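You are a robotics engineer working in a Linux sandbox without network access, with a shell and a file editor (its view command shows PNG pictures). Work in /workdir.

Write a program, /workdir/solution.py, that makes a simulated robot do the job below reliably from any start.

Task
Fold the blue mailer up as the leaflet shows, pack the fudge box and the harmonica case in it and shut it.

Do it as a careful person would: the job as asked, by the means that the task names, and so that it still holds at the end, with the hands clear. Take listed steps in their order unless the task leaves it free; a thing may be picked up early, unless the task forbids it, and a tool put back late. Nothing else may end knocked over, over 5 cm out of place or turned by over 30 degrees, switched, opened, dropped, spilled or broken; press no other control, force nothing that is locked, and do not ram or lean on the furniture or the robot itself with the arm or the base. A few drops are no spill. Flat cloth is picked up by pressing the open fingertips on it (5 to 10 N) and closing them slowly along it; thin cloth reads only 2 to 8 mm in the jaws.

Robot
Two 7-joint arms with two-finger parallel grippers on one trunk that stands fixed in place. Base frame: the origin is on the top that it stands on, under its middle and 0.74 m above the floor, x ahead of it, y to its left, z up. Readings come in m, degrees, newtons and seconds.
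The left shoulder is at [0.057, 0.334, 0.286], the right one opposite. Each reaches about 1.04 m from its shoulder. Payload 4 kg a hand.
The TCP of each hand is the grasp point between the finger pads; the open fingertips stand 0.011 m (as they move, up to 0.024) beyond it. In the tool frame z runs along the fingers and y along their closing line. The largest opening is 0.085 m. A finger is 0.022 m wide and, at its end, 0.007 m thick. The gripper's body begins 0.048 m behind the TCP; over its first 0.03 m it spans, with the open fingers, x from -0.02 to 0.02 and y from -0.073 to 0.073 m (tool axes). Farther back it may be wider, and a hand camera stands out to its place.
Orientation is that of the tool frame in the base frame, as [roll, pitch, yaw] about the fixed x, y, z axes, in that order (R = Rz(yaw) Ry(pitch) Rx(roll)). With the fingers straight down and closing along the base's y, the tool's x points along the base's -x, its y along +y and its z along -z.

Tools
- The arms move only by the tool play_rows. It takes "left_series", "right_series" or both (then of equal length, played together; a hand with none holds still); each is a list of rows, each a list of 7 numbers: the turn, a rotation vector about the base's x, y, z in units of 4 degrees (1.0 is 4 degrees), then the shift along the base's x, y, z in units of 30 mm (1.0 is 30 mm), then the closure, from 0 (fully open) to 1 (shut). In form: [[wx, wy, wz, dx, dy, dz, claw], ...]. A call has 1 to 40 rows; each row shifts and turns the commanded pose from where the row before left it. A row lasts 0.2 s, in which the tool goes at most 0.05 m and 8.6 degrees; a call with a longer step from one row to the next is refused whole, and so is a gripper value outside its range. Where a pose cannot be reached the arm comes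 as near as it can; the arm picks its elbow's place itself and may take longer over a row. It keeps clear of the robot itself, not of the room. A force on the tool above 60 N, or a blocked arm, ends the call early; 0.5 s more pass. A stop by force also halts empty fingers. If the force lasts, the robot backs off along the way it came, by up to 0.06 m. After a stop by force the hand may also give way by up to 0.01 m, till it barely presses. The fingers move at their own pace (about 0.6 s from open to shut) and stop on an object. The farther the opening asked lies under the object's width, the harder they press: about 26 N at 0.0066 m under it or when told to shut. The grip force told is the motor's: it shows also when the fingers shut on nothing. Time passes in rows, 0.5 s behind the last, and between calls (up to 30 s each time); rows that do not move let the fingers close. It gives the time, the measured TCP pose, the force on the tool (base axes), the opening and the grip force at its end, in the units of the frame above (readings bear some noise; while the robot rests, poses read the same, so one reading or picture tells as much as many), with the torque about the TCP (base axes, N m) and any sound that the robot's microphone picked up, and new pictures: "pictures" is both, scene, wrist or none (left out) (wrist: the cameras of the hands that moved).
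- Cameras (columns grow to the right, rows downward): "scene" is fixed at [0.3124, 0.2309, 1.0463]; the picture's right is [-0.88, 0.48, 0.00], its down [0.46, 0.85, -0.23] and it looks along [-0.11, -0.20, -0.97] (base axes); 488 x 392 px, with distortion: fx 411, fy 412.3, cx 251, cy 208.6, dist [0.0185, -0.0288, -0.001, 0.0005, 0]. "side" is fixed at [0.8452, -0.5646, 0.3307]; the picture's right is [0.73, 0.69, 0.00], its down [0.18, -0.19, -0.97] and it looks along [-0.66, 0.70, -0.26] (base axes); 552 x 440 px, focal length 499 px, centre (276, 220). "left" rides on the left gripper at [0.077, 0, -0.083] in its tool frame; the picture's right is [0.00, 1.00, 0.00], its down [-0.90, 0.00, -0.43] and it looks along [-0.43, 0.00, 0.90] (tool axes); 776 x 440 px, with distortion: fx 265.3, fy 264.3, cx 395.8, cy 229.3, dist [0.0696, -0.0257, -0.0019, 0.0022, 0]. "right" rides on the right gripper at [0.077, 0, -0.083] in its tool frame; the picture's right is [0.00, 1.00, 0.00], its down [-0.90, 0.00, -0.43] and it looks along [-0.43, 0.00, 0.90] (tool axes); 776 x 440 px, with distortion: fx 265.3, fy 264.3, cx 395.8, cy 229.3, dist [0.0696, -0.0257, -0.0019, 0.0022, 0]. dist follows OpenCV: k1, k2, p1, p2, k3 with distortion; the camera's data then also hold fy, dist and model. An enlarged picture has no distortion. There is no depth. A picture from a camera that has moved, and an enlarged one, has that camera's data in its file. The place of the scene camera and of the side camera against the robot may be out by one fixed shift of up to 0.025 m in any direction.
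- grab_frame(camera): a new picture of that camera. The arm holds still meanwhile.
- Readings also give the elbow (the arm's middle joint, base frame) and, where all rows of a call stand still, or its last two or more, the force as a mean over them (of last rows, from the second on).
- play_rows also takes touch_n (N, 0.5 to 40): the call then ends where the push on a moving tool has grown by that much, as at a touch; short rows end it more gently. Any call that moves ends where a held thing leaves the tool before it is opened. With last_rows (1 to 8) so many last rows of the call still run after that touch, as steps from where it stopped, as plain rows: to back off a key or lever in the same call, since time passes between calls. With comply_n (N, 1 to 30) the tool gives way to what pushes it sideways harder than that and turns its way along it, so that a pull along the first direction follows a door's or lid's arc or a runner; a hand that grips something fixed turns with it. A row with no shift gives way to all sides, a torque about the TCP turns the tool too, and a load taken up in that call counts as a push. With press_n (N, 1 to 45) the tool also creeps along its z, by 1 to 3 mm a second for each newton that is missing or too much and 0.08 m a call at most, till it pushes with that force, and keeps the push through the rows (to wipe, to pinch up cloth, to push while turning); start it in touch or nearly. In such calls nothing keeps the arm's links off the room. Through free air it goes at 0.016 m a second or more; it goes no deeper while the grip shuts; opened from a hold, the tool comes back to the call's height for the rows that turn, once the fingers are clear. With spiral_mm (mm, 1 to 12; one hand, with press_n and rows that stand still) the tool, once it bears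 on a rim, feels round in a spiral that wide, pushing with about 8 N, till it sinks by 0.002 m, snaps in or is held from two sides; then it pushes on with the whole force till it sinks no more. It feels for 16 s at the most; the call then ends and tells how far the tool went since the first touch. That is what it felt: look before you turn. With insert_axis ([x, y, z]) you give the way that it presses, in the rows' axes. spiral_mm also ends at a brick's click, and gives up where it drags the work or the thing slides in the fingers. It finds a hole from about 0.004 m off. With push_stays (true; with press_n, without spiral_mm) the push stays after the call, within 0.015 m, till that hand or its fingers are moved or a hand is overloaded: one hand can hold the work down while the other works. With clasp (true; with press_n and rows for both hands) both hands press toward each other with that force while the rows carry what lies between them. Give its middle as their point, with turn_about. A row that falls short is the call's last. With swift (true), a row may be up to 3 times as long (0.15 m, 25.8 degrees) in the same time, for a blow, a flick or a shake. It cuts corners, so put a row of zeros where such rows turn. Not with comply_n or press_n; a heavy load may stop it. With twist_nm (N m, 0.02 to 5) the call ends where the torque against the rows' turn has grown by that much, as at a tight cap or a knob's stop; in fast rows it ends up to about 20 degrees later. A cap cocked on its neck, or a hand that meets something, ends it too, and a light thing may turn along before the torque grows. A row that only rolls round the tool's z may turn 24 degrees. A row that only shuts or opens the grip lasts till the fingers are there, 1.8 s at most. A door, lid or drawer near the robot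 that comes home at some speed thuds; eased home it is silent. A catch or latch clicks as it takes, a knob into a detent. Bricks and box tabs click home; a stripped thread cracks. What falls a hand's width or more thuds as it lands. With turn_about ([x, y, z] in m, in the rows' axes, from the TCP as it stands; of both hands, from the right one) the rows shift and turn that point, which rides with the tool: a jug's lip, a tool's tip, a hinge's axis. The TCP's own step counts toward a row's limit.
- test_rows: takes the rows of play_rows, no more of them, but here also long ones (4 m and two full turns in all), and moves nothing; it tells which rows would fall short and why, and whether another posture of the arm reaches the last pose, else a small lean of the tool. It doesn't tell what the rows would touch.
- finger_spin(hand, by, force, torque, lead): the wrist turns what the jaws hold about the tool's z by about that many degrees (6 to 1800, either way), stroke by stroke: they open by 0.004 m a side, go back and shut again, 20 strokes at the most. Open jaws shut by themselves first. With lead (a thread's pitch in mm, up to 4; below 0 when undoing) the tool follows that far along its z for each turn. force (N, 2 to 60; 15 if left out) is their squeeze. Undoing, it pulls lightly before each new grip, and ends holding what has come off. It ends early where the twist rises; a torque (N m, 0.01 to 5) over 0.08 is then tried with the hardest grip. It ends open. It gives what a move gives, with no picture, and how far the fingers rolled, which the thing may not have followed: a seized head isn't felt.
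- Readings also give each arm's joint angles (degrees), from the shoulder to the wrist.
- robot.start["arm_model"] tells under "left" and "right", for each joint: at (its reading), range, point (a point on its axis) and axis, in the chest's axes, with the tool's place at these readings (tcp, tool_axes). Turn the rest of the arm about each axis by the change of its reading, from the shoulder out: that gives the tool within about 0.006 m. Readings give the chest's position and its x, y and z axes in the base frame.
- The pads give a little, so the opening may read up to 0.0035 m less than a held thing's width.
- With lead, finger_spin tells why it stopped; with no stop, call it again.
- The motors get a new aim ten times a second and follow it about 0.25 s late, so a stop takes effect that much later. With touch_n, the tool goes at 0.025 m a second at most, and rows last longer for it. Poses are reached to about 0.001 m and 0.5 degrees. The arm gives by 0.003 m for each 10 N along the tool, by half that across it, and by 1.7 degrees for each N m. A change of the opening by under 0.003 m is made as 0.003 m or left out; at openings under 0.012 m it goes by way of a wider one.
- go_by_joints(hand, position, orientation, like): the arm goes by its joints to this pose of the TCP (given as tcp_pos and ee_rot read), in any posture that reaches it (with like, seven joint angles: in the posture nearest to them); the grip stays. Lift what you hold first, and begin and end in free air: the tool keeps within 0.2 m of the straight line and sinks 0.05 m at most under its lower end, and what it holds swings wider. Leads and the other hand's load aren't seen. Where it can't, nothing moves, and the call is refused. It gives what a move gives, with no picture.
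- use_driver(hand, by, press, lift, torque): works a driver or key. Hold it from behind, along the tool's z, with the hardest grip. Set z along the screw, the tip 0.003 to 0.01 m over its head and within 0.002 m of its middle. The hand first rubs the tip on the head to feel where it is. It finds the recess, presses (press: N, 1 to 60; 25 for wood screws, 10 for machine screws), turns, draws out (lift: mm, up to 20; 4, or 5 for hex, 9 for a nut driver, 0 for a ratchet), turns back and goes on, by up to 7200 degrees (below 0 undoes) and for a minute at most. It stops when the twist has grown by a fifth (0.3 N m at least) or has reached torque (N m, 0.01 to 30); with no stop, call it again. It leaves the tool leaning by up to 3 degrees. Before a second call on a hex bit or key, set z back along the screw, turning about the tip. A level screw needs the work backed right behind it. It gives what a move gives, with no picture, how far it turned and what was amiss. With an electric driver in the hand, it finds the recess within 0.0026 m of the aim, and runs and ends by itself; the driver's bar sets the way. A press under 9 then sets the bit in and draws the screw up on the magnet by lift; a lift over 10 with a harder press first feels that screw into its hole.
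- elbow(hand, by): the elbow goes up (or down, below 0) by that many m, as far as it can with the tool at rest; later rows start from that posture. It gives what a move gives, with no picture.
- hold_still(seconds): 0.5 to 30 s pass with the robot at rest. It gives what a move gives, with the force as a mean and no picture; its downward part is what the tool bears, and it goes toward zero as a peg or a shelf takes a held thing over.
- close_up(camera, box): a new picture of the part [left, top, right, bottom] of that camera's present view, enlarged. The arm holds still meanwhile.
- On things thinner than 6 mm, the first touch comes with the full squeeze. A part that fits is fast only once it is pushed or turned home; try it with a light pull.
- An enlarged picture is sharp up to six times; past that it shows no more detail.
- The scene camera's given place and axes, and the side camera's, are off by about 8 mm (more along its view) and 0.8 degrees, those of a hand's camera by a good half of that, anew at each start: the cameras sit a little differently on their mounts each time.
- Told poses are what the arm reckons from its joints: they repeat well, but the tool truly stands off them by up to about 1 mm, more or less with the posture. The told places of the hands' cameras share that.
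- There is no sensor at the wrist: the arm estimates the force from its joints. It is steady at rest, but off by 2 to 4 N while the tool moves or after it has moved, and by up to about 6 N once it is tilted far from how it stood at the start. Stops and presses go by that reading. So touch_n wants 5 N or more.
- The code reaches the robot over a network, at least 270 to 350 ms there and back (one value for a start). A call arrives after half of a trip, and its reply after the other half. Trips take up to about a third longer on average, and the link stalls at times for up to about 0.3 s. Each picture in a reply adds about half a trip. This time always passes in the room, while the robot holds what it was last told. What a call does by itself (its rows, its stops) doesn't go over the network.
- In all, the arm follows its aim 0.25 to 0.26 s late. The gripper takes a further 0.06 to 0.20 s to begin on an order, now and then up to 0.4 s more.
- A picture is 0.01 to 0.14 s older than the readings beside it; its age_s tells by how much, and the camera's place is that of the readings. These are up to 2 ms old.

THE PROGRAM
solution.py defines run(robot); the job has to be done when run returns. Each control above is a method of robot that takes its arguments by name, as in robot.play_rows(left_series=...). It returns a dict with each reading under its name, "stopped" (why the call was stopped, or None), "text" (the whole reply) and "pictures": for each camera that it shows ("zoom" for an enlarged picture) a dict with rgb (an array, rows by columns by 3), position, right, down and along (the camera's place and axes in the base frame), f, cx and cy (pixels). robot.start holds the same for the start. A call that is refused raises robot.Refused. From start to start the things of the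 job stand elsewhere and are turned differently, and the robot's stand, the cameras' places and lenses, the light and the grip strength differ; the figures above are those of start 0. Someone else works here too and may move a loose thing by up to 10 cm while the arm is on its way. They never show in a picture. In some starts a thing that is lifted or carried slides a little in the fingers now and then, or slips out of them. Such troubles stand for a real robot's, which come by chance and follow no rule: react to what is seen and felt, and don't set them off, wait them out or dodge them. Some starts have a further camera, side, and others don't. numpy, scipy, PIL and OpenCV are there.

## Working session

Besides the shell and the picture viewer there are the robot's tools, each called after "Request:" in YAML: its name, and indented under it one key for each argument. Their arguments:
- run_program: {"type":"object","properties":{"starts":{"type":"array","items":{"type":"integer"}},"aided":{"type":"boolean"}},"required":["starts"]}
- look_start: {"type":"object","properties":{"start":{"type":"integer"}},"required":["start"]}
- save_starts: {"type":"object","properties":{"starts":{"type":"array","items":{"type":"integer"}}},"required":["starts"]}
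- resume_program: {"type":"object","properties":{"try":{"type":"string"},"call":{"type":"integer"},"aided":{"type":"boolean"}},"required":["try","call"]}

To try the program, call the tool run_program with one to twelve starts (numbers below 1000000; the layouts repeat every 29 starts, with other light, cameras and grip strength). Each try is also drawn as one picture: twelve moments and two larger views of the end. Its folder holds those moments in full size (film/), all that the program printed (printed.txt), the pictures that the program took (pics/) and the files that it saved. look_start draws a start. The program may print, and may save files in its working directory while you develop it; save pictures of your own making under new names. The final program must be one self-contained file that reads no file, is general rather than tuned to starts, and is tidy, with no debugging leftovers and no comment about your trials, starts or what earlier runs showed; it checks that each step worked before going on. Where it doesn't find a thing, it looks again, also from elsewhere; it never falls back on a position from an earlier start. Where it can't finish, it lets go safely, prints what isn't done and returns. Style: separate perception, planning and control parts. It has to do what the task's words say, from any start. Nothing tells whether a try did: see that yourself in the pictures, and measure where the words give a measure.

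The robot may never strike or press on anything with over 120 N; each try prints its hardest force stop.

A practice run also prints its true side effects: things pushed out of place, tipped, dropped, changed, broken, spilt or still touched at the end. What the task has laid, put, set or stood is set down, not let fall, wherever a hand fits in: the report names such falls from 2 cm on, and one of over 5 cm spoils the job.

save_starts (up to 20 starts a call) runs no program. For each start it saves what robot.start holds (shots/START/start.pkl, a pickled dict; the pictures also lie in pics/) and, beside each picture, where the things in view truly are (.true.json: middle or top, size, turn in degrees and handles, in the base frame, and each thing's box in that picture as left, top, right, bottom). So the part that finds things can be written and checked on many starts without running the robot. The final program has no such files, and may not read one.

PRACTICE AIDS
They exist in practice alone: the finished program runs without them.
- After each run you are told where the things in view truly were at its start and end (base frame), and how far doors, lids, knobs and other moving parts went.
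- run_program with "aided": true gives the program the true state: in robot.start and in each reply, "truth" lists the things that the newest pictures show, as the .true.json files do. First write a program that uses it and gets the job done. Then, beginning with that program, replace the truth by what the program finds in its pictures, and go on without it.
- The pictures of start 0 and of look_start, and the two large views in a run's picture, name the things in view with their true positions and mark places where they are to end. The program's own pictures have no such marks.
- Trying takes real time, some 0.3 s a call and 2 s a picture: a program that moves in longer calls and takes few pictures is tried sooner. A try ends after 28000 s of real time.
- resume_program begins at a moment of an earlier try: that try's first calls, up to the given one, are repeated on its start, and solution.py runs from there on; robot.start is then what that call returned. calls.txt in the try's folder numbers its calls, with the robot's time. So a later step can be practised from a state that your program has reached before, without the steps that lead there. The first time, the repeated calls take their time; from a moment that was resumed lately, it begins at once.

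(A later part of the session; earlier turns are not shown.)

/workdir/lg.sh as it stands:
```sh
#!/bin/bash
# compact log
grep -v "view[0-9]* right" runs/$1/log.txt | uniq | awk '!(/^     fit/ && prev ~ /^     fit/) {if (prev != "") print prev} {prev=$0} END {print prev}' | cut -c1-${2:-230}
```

```bash
cd /workdir; ls runs | tail -15; ./lg.sh 061_start90 220 | tail -50
```

```text
058_start68
059_start68
060_start68
061_start101
061_start102
061_start104
061_start107
061_start110
061_start87
061_start88
061_start90
061_start92
061_start94
061_start96
061_start99
== 0 laying the blank ready #0 t=0
  #4 view1 left M=205,-25,2/116/0 
  #7 view3 left M=205,-25,2/116/0 
  #10 view5 left M=205,-25,2/116/0 
     fit (205.3,-24.8,115.9) share 0.98 err(0.3,0.2,-0.1)
     fudge (168.2,-402.2,65.0) err(-1.8,0.8,0.0) v3:0.32(169.7,-403.9,66.0) v4:0.38(168.2,-402.2,65.0) v5:0.07 v6:0.36(169.1,-402.6,65.0)
     harmo (195.9,249.5,167.0) err(-0.1,-0.5,0.0) v3:0.47(194.9,249.7,167.0) v4:0.47(195.7,248.5,167.0) v5:0.49(195.9,249.5,167.0) v6:0.03
     edge 0.3746176670989679 mounts {'left': [0.9, 1.0, 1.0, -2.1, 1.7, 8.7, 0.4], 'right': [-2.6, -0.1, 3.0, -15.9, 1.0, -2.2, 0.4]} q [[32, -3, -9, 121, -1, 62, 50], [28, -3, -13, 120, -1, 62, 50]]
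   #14 test_rows: every row is in reach
  #15 t=64 R l[1,1,0]w85.1 r[-2,1,-1]w57.9 M=205,-25,2/116/0 
     harmo (195.4,251.7,166.0) err(-0.6,1.7,-1.0) v7:0.45(195.4,251.7,166.0)
   #17 MOVED harmonica case [0.196, 0.25, 0.011]/-13 -> [0.142, 0.241, 0.011]/-10/0
  #17 t=67 R l[1,0,0]w85.1 r[-2,-1,-1]w57.9 M=205,-25,2/116/0 
   #18 MOVED harmonica case [0.142, 0.241, 0.011]/-10 -> [0.099, 0.233, 0.011]/-7/0
  #18 t=69 R l[1,0,0]w85.1 r[-3,0,1]w57.9 M=205,-25,2/116/0 
  #19 t=71 R l[1,0,0]w85.1 r[-3,0,0]w30.1 M=205,-25,2/116/0 
PRINT Trouble in laying the blank ready: the harmonica case is not between the fingers
   #21 play_rows: left hand out of reach, approached as far as the arm can: row 12 (row 12: the arm would meet the other arm; short by 0.005 m and 0.0 degrees)
PRINT Trouble in withdrawing the left hand: out of reach
  #22 t=82 R l[0,0,1]w85.1 r[-2,0,-1]w55.0 M=205,-25,2/116/0 
   #23 play_rows: right hand out of reach, approached as far as the arm can: row 2 (row 2: the arm would meet the other arm; short by 0.005 m and 2.0 degrees)
PRINT Trouble in withdrawing the right hand: out of reach
   #24 play_rows: right hand out of reach, approached as far as the arm can: row 3 (row 3: the arm would meet the other arm; short by 0.017 m and 7.0 degrees)
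PRINT Trouble in laying the blank ready: out of reach
   #25 play_rows: left hand out of reach, approached as far as the arm can: row 5 (row 5: the arm would meet the other arm; short by 0.004 m and 0.0 degrees)
PRINT Trouble in withdrawing the left hand: out of reach
   #27 play_rows: right hand out of reach, approached as far as the arm can: row 1 (row 1: the arm would meet the other arm; short by 0.017 m and 7.0 degrees)
PRINT Trouble in withdrawing the right hand: out of reach
   #28 play_rows: right hand out of reach, approached as far as the arm can: row 1 (row 1: the arm would meet the other arm; short by 0.021 m and 8.0 degrees)
PRINT Trouble in laying the blank ready: out of reach
   #29 play_rows: left hand out of reach, approached as far as the arm can: row 5 (row 5: the arm would meet the other arm; short by 0.007 m and 0.0 degrees)
PRINT Trouble in withdrawing the left hand: out of reach
   #30 play_rows: right hand out of reach, approached as far as the arm can: row 6 (row 6: the arm would meet the other arm; short by 0.01 m and 0.0 degrees)
PRINT Trouble in withdrawing the right hand: out of reach
PRINT Not done: laying the blank ready, lifting the front wall, creasing the back wall, standing the back wall up, standing the front wall up, turning in the left ears, turning in the right ears, rolling in the left side
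== end #30 t=95 M=205,-25,2/116/0  {'fudge box': [0.17, -0.403, 0.011], 'harmonica case': [0.099, 0.233, 0.011]}
```

```bash
cd /workdir; wc src/*.py; cat src/a_head.py src/b_perception.py
```

```text
  173   998  7188 src/a_head.py
  288  2087 16035 src/b_perception.py
  501  3417 25578 src/c_planning.py
   80   422  4217 src/d_control.py
  417  1890 20366 src/e_job.py
 1459  8814 73384 total
"""Folds the blue mailer, packs the fudge box and the harmonica case in it and shuts it.

Places on the table are (x, y, yaw) in m and degrees. Points of the mailer are in mm in its own frame:
x along the front wall, y from the middle of the base toward the lid, z up.
"""
import itertools
import re
from collections import namedtuple

import cv2
import numpy as np
from scipy.optimize import least_squares
from scipy.spatial.distance import cdist
from scipy.spatial.transform import Rotation

MM = 0.001


class Trouble(Exception):
    """A step did not work."""


def require(condition, complaint):
    if not condition:
        raise Trouble(complaint)


def vec(*values):
    return np.array(values, float)


def unit(v):
    return np.asarray(v, float) / np.linalg.norm(v)


def sin(degrees):
    return np.sin(np.radians(degrees))


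def cos(degrees):
    return np.cos(np.radians(degrees))


def wrap(degrees):
    return (degrees + 180) % 360 - 180


def bearing(v):
    return np.degrees(np.arctan2(v[1], v[0]))


def compass(degrees):
    return vec(cos(degrees), sin(degrees), 0)


def turn(axis, degrees):
    return Rotation.from_rotvec(unit(axis) * np.radians(degrees)).as_matrix()


def level_grid(xs, ys, z):
    x, y = np.meshgrid(xs, ys, indexing="ij")
    return np.stack([x, y, np.full(x.shape, z)], -1).astype(float)


FRONT, BACK, OUT, IN, UP = vec(0, -1, 0), vec(0, 1, 0), vec(1, 0, 0), vec(-1, 0, 0), vec(0, 0, 1)


def on_table(place, points):
    """Points of a thing (mm, its own frame) in the base frame."""
    return np.asarray(points, float) @ turn(UP, place[2]).T * MM + vec(place[0], place[1], 0)


def is_near(place, other, distance, angle):
    return np.hypot(*(place[:2] - other[:2])) <= distance and abs(wrap(place[2] - other[2])) <= angle


def aligned(place, other):
    """The place of a thing that looks the same after half a turn, with the yaw that is nearest to the other's."""
    return vec(*place[:2], other[2] + wrap(2 * (place[2] - other[2])) / 2)


# ================================================================================================ the things
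# Sizes in mm. `colour` weighs red, green and blue so that the item's top stands out from all around it;
# `hue` is the range by which that top is warmer in colour than the table, where it does not glare.
Item = namedtuple("Item", "name length width height colour hue")
FUDGE = Item("fudge box", 115, 50, 21, (2, 1, -2), (-0.15, 0.38))
HARMONICA = Item("harmonica case", 110, 36, 21, (1, -1, 0), (0.38, 5))
ITEMS = (FUDGE, HARMONICA)

CARD = 3.0
FRONT_OUTLINE = [(11, -118.5), (85, -118.5), (85, -116), (110, -114), (134, -101), (134, -62), (129, -57)]
FLAP_OUTLINE = [(134, -54.5), (153.3, -54.5), (153.3, -50.5), (160, -50.5), (222.7, -47.5),
                (222.7, 47.5), (160, 50.5), (153.3, 50.5), (153.3, 54.5), (134, 54.5)]
BACK_OUTLINE = [(129, 57), (134, 62), (134, 101), (110, 114), (85, 116), (86, 123), (100, 131), (114, 141), (124, 153),
                (132, 167), (132, 197), (77, 215), (77, 222.5), (71, 222.5), (71, 262), (66, 274), (54, 280), (0, 280)]
HALF_BLANK = FRONT_OUTLINE + FLAP_OUTLINE + BACK_OUTLINE
BLANK = np.array([(x, y, CARD) for x, y in HALF_BLANK] + [(-x, y, CARD) for x, y in HALF_BLANK[::-1]])
BOX = vec((-88.5, -55.4, 0), (88.5, 55.4, 66.5))    # opposite corners of the folded box
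LID_HINGE, LID_DEPTH = vec(55.5, 67), 103
EARS_MEET = vec(85.5, 0, 0)


# ================================================================================================ the robot
HANDS = ("left", "right")
OTHER = {"left": "right", "right": "left"}
SIGN = {"left": 1, "right": -1}
SHOULDER = {"left": vec(0.057, 0.334, 0.286), "right": vec(0.057, -0.334, 0.286)}
UPPER_ARM, FOREARM = 0.421, 0.314
MAX_OPENING = 0.085
STIFFNESS = 3200.0      # N/m along the tool


def tip_reach(opening):
    """How far the fingertips stand beyond the TCP at this opening."""
    return -0.033 + np.sqrt(0.0575 ** 2 - (opening / 2 - 0.0055) ** 2)


def rod(start, end, radius):
    """A rod as a row of balls (x, y, z, radius)."""
    count = int(np.linalg.norm(np.subtract(end, start)) / radius * 1.5) + 2
    return np.column_stack([np.linspace(start, end, count), np.full(count, radius)])


# The arms' columns, and the post of the scene camera between them.
STAND = np.vstack([rod(SHOULDER[hand] * (1, 1, 0), SHOULDER[hand], 0.048) for hand in HANDS]
                  + [rod((0, 0, 0.03), (0, 0, 0.05), 0.05), rod((0, 0, 0.05), (-0.13, 0, 0.7), 0.028)])


class Pose:
    """A waypoint of one hand: TCP, tool axes, opening, the speed (m/s) on the way to it and a pause (s) at it."""

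    def __init__(self, p, axes, opening, speed=0.2, pause=0.0):
        self.p, self.axes, self.opening, self.speed, self.pause = np.asarray(p, float), axes, opening, speed, pause

    def shifted(self, by=0.0, **changes):
        return Pose(**{"p": self.p + by, "axes": self.axes, "opening": self.opening, "speed": self.speed, **changes})

    def at_height(self, z, **changes):
        """The same pose with the lowest corner of the fingertips at height z."""
        along_x, along_y, along_z = self.axes[2]
        lowest = self.p[2] + along_z * tip_reach(self.opening) - abs(along_x) * 0.011 - abs(along_y) * (self.opening / 2 + 0.007)
        return self.shifted(UP * (z - lowest), **changes)

    def wrist(self):
        return self.p - 0.29 * self.axes[:, 2]

    def elbow(self, hand):
        """Where the elbow is when it points up."""
        span = self.wrist() - SHOULDER[hand]
        length, along = np.linalg.norm(span), unit(span)
        part = min((UPPER_ARM ** 2 - FOREARM ** 2 + length ** 2) / (2 * length), UPPER_ARM)
        return SHOULDER[hand] + along * part + unit(UP - along * along[2]) * np.sqrt(UPPER_ARM ** 2 - part ** 2)

    def roll(self, hand):
        """Where the hand's camera points, seen from the shoulder. The last joint ends near 180 degrees."""
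        return wrap(bearing(self.axes[:, 0]) - bearing(self.wrist() - SHOULDER[hand]))

    def balls(self):
        """The room that the hand and its wrist take."""
        half, tip = self.opening / 2, tip_reach(self.opening)
        half_hand = [(0, half + 0.004, tip - 0.01, 0.012), (0, half + 0.006, tip - 0.03, 0.014), (0, half + 0.02, -0.035, 0.017),
                     (0, 0.055, -0.08, 0.018), (0.05, 0.025, -0.165, 0.028)]
        balls = np.vstack([half_hand, np.multiply(half_hand, (1, -1, 1, 1)), (0.08, 0, -0.095, 0.025), (0, 0, -0.075, 0.035),
                           rod((0, 0, -0.12), (0, 0, -0.29), 0.048)])
        return np.column_stack([self.p + balls[:, :3] @ self.axes.T, balls[:, 3]])

    def fingers(self):
        """The corners of the solids that hide part of this hand's own picture."""
        half, tip = self.opening / 2, tip_reach(self.opening)
        pad = itertools.product((-0.014, 0.014), (half - 0.003, half + 0.012), (tip + 0.003, tip - 0.04))
        links = [(x, y, z) for x in (-0.023, 0.023)
                 for y, z in ((half - 0.003, tip - 0.033), (half + 0.036, tip - 0.04), (0.076, -0.06), (0, -0.06))]
        return [self.p + (solid * vec(1, sign, 1)) @ self.axes.T for solid in (np.array(list(pad)), np.array(links)) for sign in (1, -1)]


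# ================================================================================================ perception
# How far a camera may be off: its shift (m), its turn (rad) and how far blue bleeds over an edge (px).
MOUNT_SPREAD = vec(0.003, 0.003, 0.008, 0.006, 0.006, 0.006, 1.0)
BALL = np.array([unit(v) for v in itertools.product((-1, 0, 1), repeat=3) if any(v)])


def true_shadows(rgb):
    """Undoes the toe of the cameras' tone curve, which makes dark things look more colourful than they are."""
    light = np.where(rgb > 10, ((rgb + 14) / 269) ** 2.4, rgb / 3295)
    toe = np.minimum(light.min(-1, keepdims=True), 0.04)
    return 255 * (light + np.sqrt(toe / 6.25) - toe) ** (1 / 2.2)


def is_blue(rgb):
    red, green, blue = np.moveaxis(rgb + 2, -1, 0)
    return (blue > 1.27 * red) & (blue > 1.1 * green) & (blue > 22)


def warmth(rgb):
    return np.log((rgb[..., 0] + 5) / (rgb[..., 2] + 5))


class View:
    """One picture with its camera's model, and with its colours set so that the table is grey.
    `mount` corrects the told place of the camera. Where the `hidden` solids stand in the picture, it reads NaN."""

    def __init__(self, camera, picture, mount, hidden=()):
        self.camera, self.picture, self.mount = camera, picture, mount
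        self.position = np.array(picture["position"], float)
        self.axes = np.array([picture["right"], picture["down"], picture["along"]], float)
        self.rgb = true_shadows(cv2.GaussianBlur(np.asarray(picture["rgb"], np.float32), (0, 0), 0.6))
        self.rgb[self.cover(hidden)] = np.nan
        table = self.colours(level_grid(np.arange(0, 0.3, 0.005), np.arange(-0.46, 0.55, 0.005), 0.0))
        table = table[np.isfinite(table[..., 0]) & ~is_blue(table)] + 1
        if len(table) > 50:
            self.rgb /= np.median(table / table[:, 1:2], axis=0)

    def project(self, points, mount=None):
        mount = self.mount if mount is None else mount
        local = (points - self.position) @ self.axes.T @ Rotation.from_rotvec(mount[3:6]).as_matrix() + mount[:3]
        depth = np.maximum(local[..., 2], 1e-3)
        x, y = local[..., 0] / depth, local[..., 1] / depth
        k1, k2, p1, p2, k3 = self.picture.get("dist", (0, 0, 0, 0, 0))
        square = np.minimum(x * x + y * y, 3.2)
        gain = 1 + k1 * square + k2 * square ** 2 + k3 * square ** 3
        near_x, near_y = np.clip(x, -2, 2), np.clip(y, -2, 2)
        x = x * gain + 2 * p1 * near_x * near_y + p2 * (square + 2 * near_x ** 2)
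        y = y * gain + 2 * p2 * near_x * near_y + p1 * (square + 2 * near_y ** 2)
        f = vec(self.picture["f"], self.picture.get("fy", self.picture["f"]))
        return np.stack([x, y], -1) * f + (self.picture["cx"], self.picture["cy"])

    def cover(self, solids):
        """Which pixels the convex solids (arrays of corners) cover."""
        mask = np.zeros(self.rgb.shape[:2], np.uint8)
        for corners in solids:
            if np.min((corners - self.position) @ self.axes[2]) > 0.01:
                cv2.fillConvexPoly(mask, cv2.convexHull(np.round(self.project(corners)).astype(np.int32)), 1)
        return mask > 0

    def pixels(self, uv):
        """Colours at a two-dimensional array of picture points; NaN where nothing is seen."""
        uv = np.clip(uv, -10, 1e4).astype(np.float32)
        return cv2.remap(self.rgb, uv[..., 0], uv[..., 1], cv2.INTER_LINEAR, borderValue=(np.nan,) * 3)

    def colours(self, points):
        return self.pixels(self.project(points))

    def blue_share(self, points):
        """The share of the lines of sight through these points that end on blue card."""
        colours = self.colours(points)
        return is_blue(colours).sum() / max(np.isfinite(colours[..., 0]).sum(), 1)

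    def blue_edges(self, edges, reach):
        """Looks across each expected edge (point, direction, outward direction) for where the blue ends.
        Returns which were found, the picture points and the edges' normals there."""
        points, tangents, outward = edges
        uv = self.project(points)
        along = self.project(points + tangents * MM) - uv
        across = self.project(points + outward * MM) - uv
        normals = np.stack([along[:, 1], -along[:, 0]], -1) / (np.linalg.norm(along, axis=1, keepdims=True) + 1e-9)
        normals *= np.sign(np.sum(normals * across, 1, keepdims=True))
        limit = 1.5 + reach * self.picture["f"] / np.linalg.norm(points - self.position, axis=1)
        span = int(min(limit.max(), 90)) + 5
        offsets = np.arange(-span, span + 1)
        colours = self.pixels(uv[:, None] + offsets[:, None] * normals[:, None])
        blue, level = is_blue(colours), np.maximum(colours[..., 2] - colours[..., 0], 0)
        fall = level[:, 2:-4] - level[:, 4:-2]
        fits = blue[:, :-6] & ~blue[:, 6:] & np.isfinite(level[:, 6:] + fall) & (np.abs(offsets[3:-3]) <= limit[:, None])
        score = np.where(fits, fall, 0)
        best = np.clip(score.argmax(1), 1, score.shape[1] - 2)
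        before, peak, after = (np.nan_to_num(fall[np.arange(len(uv)), best + k]) for k in (-1, 0, 1))
        shift = np.clip(0.5 * (after - before) / np.maximum(2 * peak - before - after, 1e-3), -0.5, 0.5)
        return score.max(1) > 6, uv + (offsets[3:-3][best] + shift)[:, None] * normals, normals


def edge_samples(lines, spacing=5.0):
    """Points along straight edges (start, end, outward direction; mm), with each edge's two directions."""
    rows = []
    for start, end, outward in lines:
        length = np.linalg.norm(end - start)
        for distance in np.arange(3 + (length - 6) % spacing / 2, length - 2.99, spacing):
            rows.append((start + (end - start) * distance / length, (end - start) / length, outward))
    return np.moveaxis(np.array(rows), 1, 0)


def flat_edges(outline, signs=(1, -1)):
    """The edges of card that lies flat. The outline runs counter-clockwise for x > 0; sign -1 mirrors it."""
    return edge_samples([(vec(s * x0, y0, CARD), vec(s * x1, y1, CARD), unit((s * (y1 - y0), x0 - x1, 0)))
                         for (x0, y0), (x1, y1) in zip(outline, outline[1:]) for s in signs])


def box_edges(view, place):
    """The edges of the folded box at which its blue ends for a camera that looks at it from the front.
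    Shadow takes a little off the walls' feet, and the pale cut edge a little off the front wall's rim."""
    (_, front, _), (side, back, top) = BOX
    eye = (view.position - vec(place[0], place[1], 0)) @ turn(UP, place[2]) / MM
    lines = [(vec(-side, y, z), vec(side, y, z), outward) for y, z, outward in ((front + 3, 0, FRONT), (front, top - 5.7, UP))]
    for sign in (1, -1):
        x, z = (side - 2, 0) if sign * eye[0] > side else (side + 1.7, top)
        lines.append((vec(sign * x, front, z), vec(sign * x, back, z), sign * OUT))
    return edge_samples(lines, 4)


def search_near(sights, place, reach):
    """The place within reach at which most edges have blue inside them and none outside; `sights` pairs views with edges."""
    shifts = level_grid(*[np.arange(-reach, reach + MM, 0.004)] * 2, 0).reshape(-1, 1, 3)
    best = (-1, place)
    for yaw in place[2] + 3 * np.arange(-int(reach / 0.008), int(reach / 0.008) + 1):
        score = 0
        for view, (points, _, outward) in sights:
            inside, outside = (view.colours(on_table((*place[:2], yaw), (points + gap * outward)[::2]) + shifts) for gap in (-4, 4))
            score = score + (is_blue(inside) & ~is_blue(outside) & np.isfinite(outside[..., 0])).sum(1)
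        if score.max() > best[0]:
            best = (score.max(), vec(*place[:2], yaw) + shifts[score.argmax(), 0])
    return best[1]


def fit_place(sights, place, reach, calibrate=False):
    """Moves the mailer till its edges lie on those in the pictures.
    With `calibrate` the cameras' mounts are fitted too. Returns the place and the share of the edges that agree."""
    mounts = {view.camera: view.mount for view, _ in sights} if calibrate else {}
    state = np.concatenate([place, *mounts.values()])
    prior = np.concatenate([place, np.zeros(len(state) - 3)])
    spread = np.concatenate([vec(0.05, 0.05, 20)] + [MOUNT_SPREAD] * len(mounts))

    def placed(edges, place):
        return on_table(place, edges[0]), *(edges[1:] @ turn(UP, place[2]).T)

    def misfits(state, found):
        tried, parts = dict(zip(mounts, state[3:].reshape(-1, len(MOUNT_SPREAD)))), []
        for (view, edges), (seen, uv, normals) in zip(sights, found):
            mount = tried.get(view.camera, view.mount)
            parts.append(np.sum((view.project(on_table(state, edges[0][seen]), mount) - uv[seen]) * normals[seen], 1) + mount[6])
        return np.concatenate(parts)

    for reach in np.geomspace(reach, 0.002, 5):
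        found = [view.blue_edges(placed(edges, state), reach) for view, edges in sights]
        if sum(seen.sum() for seen, _, _ in found) < 12:
            return state[:3], 0.0
        state = least_squares(lambda s: np.concatenate([misfits(s, found), (s - prior) / spread]), state,
                              loss="cauchy", f_scale=max(0.7, 200 * reach), x_scale=spread).x
        for mount, fitted in zip(mounts.values(), state[3:].reshape(-1, len(MOUNT_SPREAD))):
            mount[:] = fitted
    in_view = sum(np.isfinite(view.colours(on_table(state, edges[:1]))[..., 0]).sum() for view, edges in sights)
    return state[:3], float(np.sum(np.abs(misfits(state, found)) < 1.5) / max(in_view, 30))


def search_blank(views, step=0.005):
    """The rough place of the flat blank: where its shape covers most blue and has least blue around it."""
    xs, ys = np.arange(-0.25, 0.7, step), np.arange(-0.7, 0.7, step)
    colours = np.array([view.colours(level_grid(xs, ys, CARD * MM)) for view in views])
    evidence = np.where(is_blue(colours).any(0), 1.0, np.where(np.isfinite(colours[..., 0]).any(0), -0.6, 0))
    half = int(0.31 / step)
    evidence = np.pad(evidence.astype(np.float32), half)
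    best = (-np.inf, None)
    for yaw in range(-180, 180, 3):
        corners = np.round((on_table((0, 0, yaw), BLANK)[:, 1::-1] / step + half) * 8).astype(np.int32)
        inside = cv2.fillPoly(np.zeros((2 * half + 1,) * 2, np.float32), [corners], 1, shift=3)
        score = cv2.matchTemplate(evidence, 2 * inside - cv2.dilate(inside, np.ones((7, 7))), cv2.TM_CCORR)
        i, j = np.unravel_index(score.argmax(), score.shape)
        if score[i, j] > best[0]:
            best = (score[i, j], vec(xs[i], ys[j], yaw))
    return best[1]


def table_edge(views):
    """How far ahead the table ends: where its hue gives way to that of the floor."""
    xs = np.arange(0.12, 0.6, 0.001)
    colours = np.concatenate([view.colours(level_grid(xs, np.arange(-0.4, 0.4, 0.004), 0.0)) for view in views], axis=1)
    colours[is_blue(colours)] = np.nan
    hue = np.ma.median(np.ma.masked_invalid(warmth(colours)), axis=1).filled(np.nan)
    rise = np.nan_to_num(hue[8:] - hue[:-8])
    first = np.flatnonzero(rise > 0.15)
    if not len(first):
        return xs[-1]
    near = slice(first[0], first[0] + 12)
    return float(np.average(xs[4:-4][near], weights=np.maximum(rise[near], 0)))


def search_top(view, item, centre, reach, yaws, step, flank=(0, 0, 0)):
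    """The best rectangle of the item's size and colour at its height, within `reach` (x, y) of the centre.
    The item's own sides show beside it as far as `flank`. Returns its place and how much it stands out."""
    length, width = round(item.length * MM / step), round(item.width * MM / step)
    band, count = max(2, round(0.003 / step)), int(np.hypot(*reach) / step)
    margin = band + round(np.linalg.norm(flank) / step)
    us = (np.arange(-count - margin, count + margin + length) - (length - 1) / 2) * step
    vs = (np.arange(-count - margin, count + margin + width) - (width - 1) / 2) * step
    shifts = level_grid(*[np.arange(-count, count + 1) * step] * 2, 0.0)
    best = (vec(*centre, 0), -np.inf)
    for yaw in yaws:
        axes = turn(UP, yaw)
        colours = view.colours(level_grid(us, vs, 0.0) @ axes.T + vec(*centre, item.height * MM))
        seen, warm = np.isfinite(colours[..., 0]), warmth(colours)
        layers = (colours @ vec(*item.colour), colours.mean(-1), (warm > np.where(colours[..., 0] > 240, 0.02, 0.07)) & (warm < item.hue[1]), seen)
        sums = [cv2.integral(np.where(seen, layer, 0).astype(float)) for layer in layers]

        def means(u, v, long, wide):
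            u0, u1, v0, v1 = (slice(margin + k, margin + k + 2 * count + 1) for k in (u, u + long, v, v + wide))
            *totals, area = (s[u1, v1] - s[u0, v1] - s[u1, v0] + s[u0, v0] for s in sums)
            return np.where(area > 0.4 * long * wide, totals / np.maximum(area, 1), np.nan)

        def borders(gap, du=0, dv=0):
            return np.array([means(min(du, 0) - gap, 0, band, width)[0], means(max(du, 0) + gap + length - band, 0, band, width)[0],
                             means(0, min(dv, 0) - gap, length, band)[0], means(0, max(dv, 0) + gap + width - band, length, band)[0]])

        tint, light, alike = means(0, 0, length, width)
        du, dv, _ = np.round(flank @ axes / step).astype(int)
        steps = ((borders(0) + tint) / 2 - (borders(band) + borders(band, du, dv)) / 2) / (light + 25)
        steps[:2] = np.where(np.isnan(steps[:2]), 0.85 * np.minimum(steps[1::-1], steps[2:].min(0)), steps[:2])    # one end may be hidden
        steps = np.nan_to_num(steps, nan=-1.0)
        offsets = (shifts @ axes.T)[..., :2]
        allowed = (alike > 0.6) & np.all(np.abs(offsets) <= reach, -1)
        score = np.where(allowed, (steps.min(0) + 0.5 * np.minimum(steps, 0.6).mean(0)) / 1.5, -1)
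        i, j = np.unravel_index(score.argmax(), score.shape)
        if score[i, j] > best[1]:
            best = (vec(*(centre + offsets[i, j]), yaw), score[i, j])
    return best


def match_item(view, item, centre, reach):
    rough, _ = search_top(view, item, centre, reach, range(0, 180, 6), 0.003)
    flank = (view.position - rough) * (1, 1, 0) * item.height * MM / view.position[2]
    return search_top(view, item, rough[:2], (0.012, 0.012), rough[2] + np.arange(-8, 8.1, 1), 0.001, flank)


def find_item(views, item, centre, reach):
    """Where the item lies flat on the table, or None."""
    place, contrast = max((match_item(view, item, centre, reach) for view in views), key=lambda pair: pair[1])
    return place if contrast > 0.14 else None


def share_inside(view, item, place):
    """How much of the item's top is seen through the opening of the box."""
    step = 2
    colours = view.colours(on_table(place, level_grid(np.arange(-72, 73, step), np.arange(-46, 47, step), BOX[1, 2])))
    least, most = item.hue
    return np.sum((warmth(colours) > least) & (warmth(colours) < most)) * step ** 2 / (0.75 * item.length * item.width)


def stray_blue(view, place):
    """How much blue card is seen around the folded box, as a share of the box's own area in the picture."""
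    def cover(margin):
        return view.cover([on_table(place, list(itertools.product(*(BOX + margin * vec((-1, -1, 0), (1, 1, 1))).T)))])

    return (is_blue(view.rgb) & cover(50) & ~cover(6)).sum() / max(cover(0).sum(), 1)


class Eyes:
    """Takes pictures and marks the robot's own parts in them."""

    def __init__(self, robot, hands):
        self.robot, self.hands = robot, hands
        self.mounts = {camera: np.zeros_like(MOUNT_SPREAD) for camera in HANDS + ("scene",)}

    def view(self, camera):
        picture = self.robot.grab_frame(camera=camera)["pictures"][camera]
        balls, hidden = [STAND], []
        for hand in HANDS:
            pose, elbow = self.hands.measured(hand), self.hands.elbow(hand)
            balls += [rod(SHOULDER[hand], elbow, 0.05), rod(elbow, pose.wrist(), 0.05)]
            if hand == camera:
                hidden += pose.fingers()
            else:
                balls.append(pose.balls() + vec(0, 0, 0, 0.005))
        hidden += [ball[:3] + BALL * ball[3] for ball in np.vstack(balls)]
        return View(camera, picture, self.mounts[camera], hidden)
```

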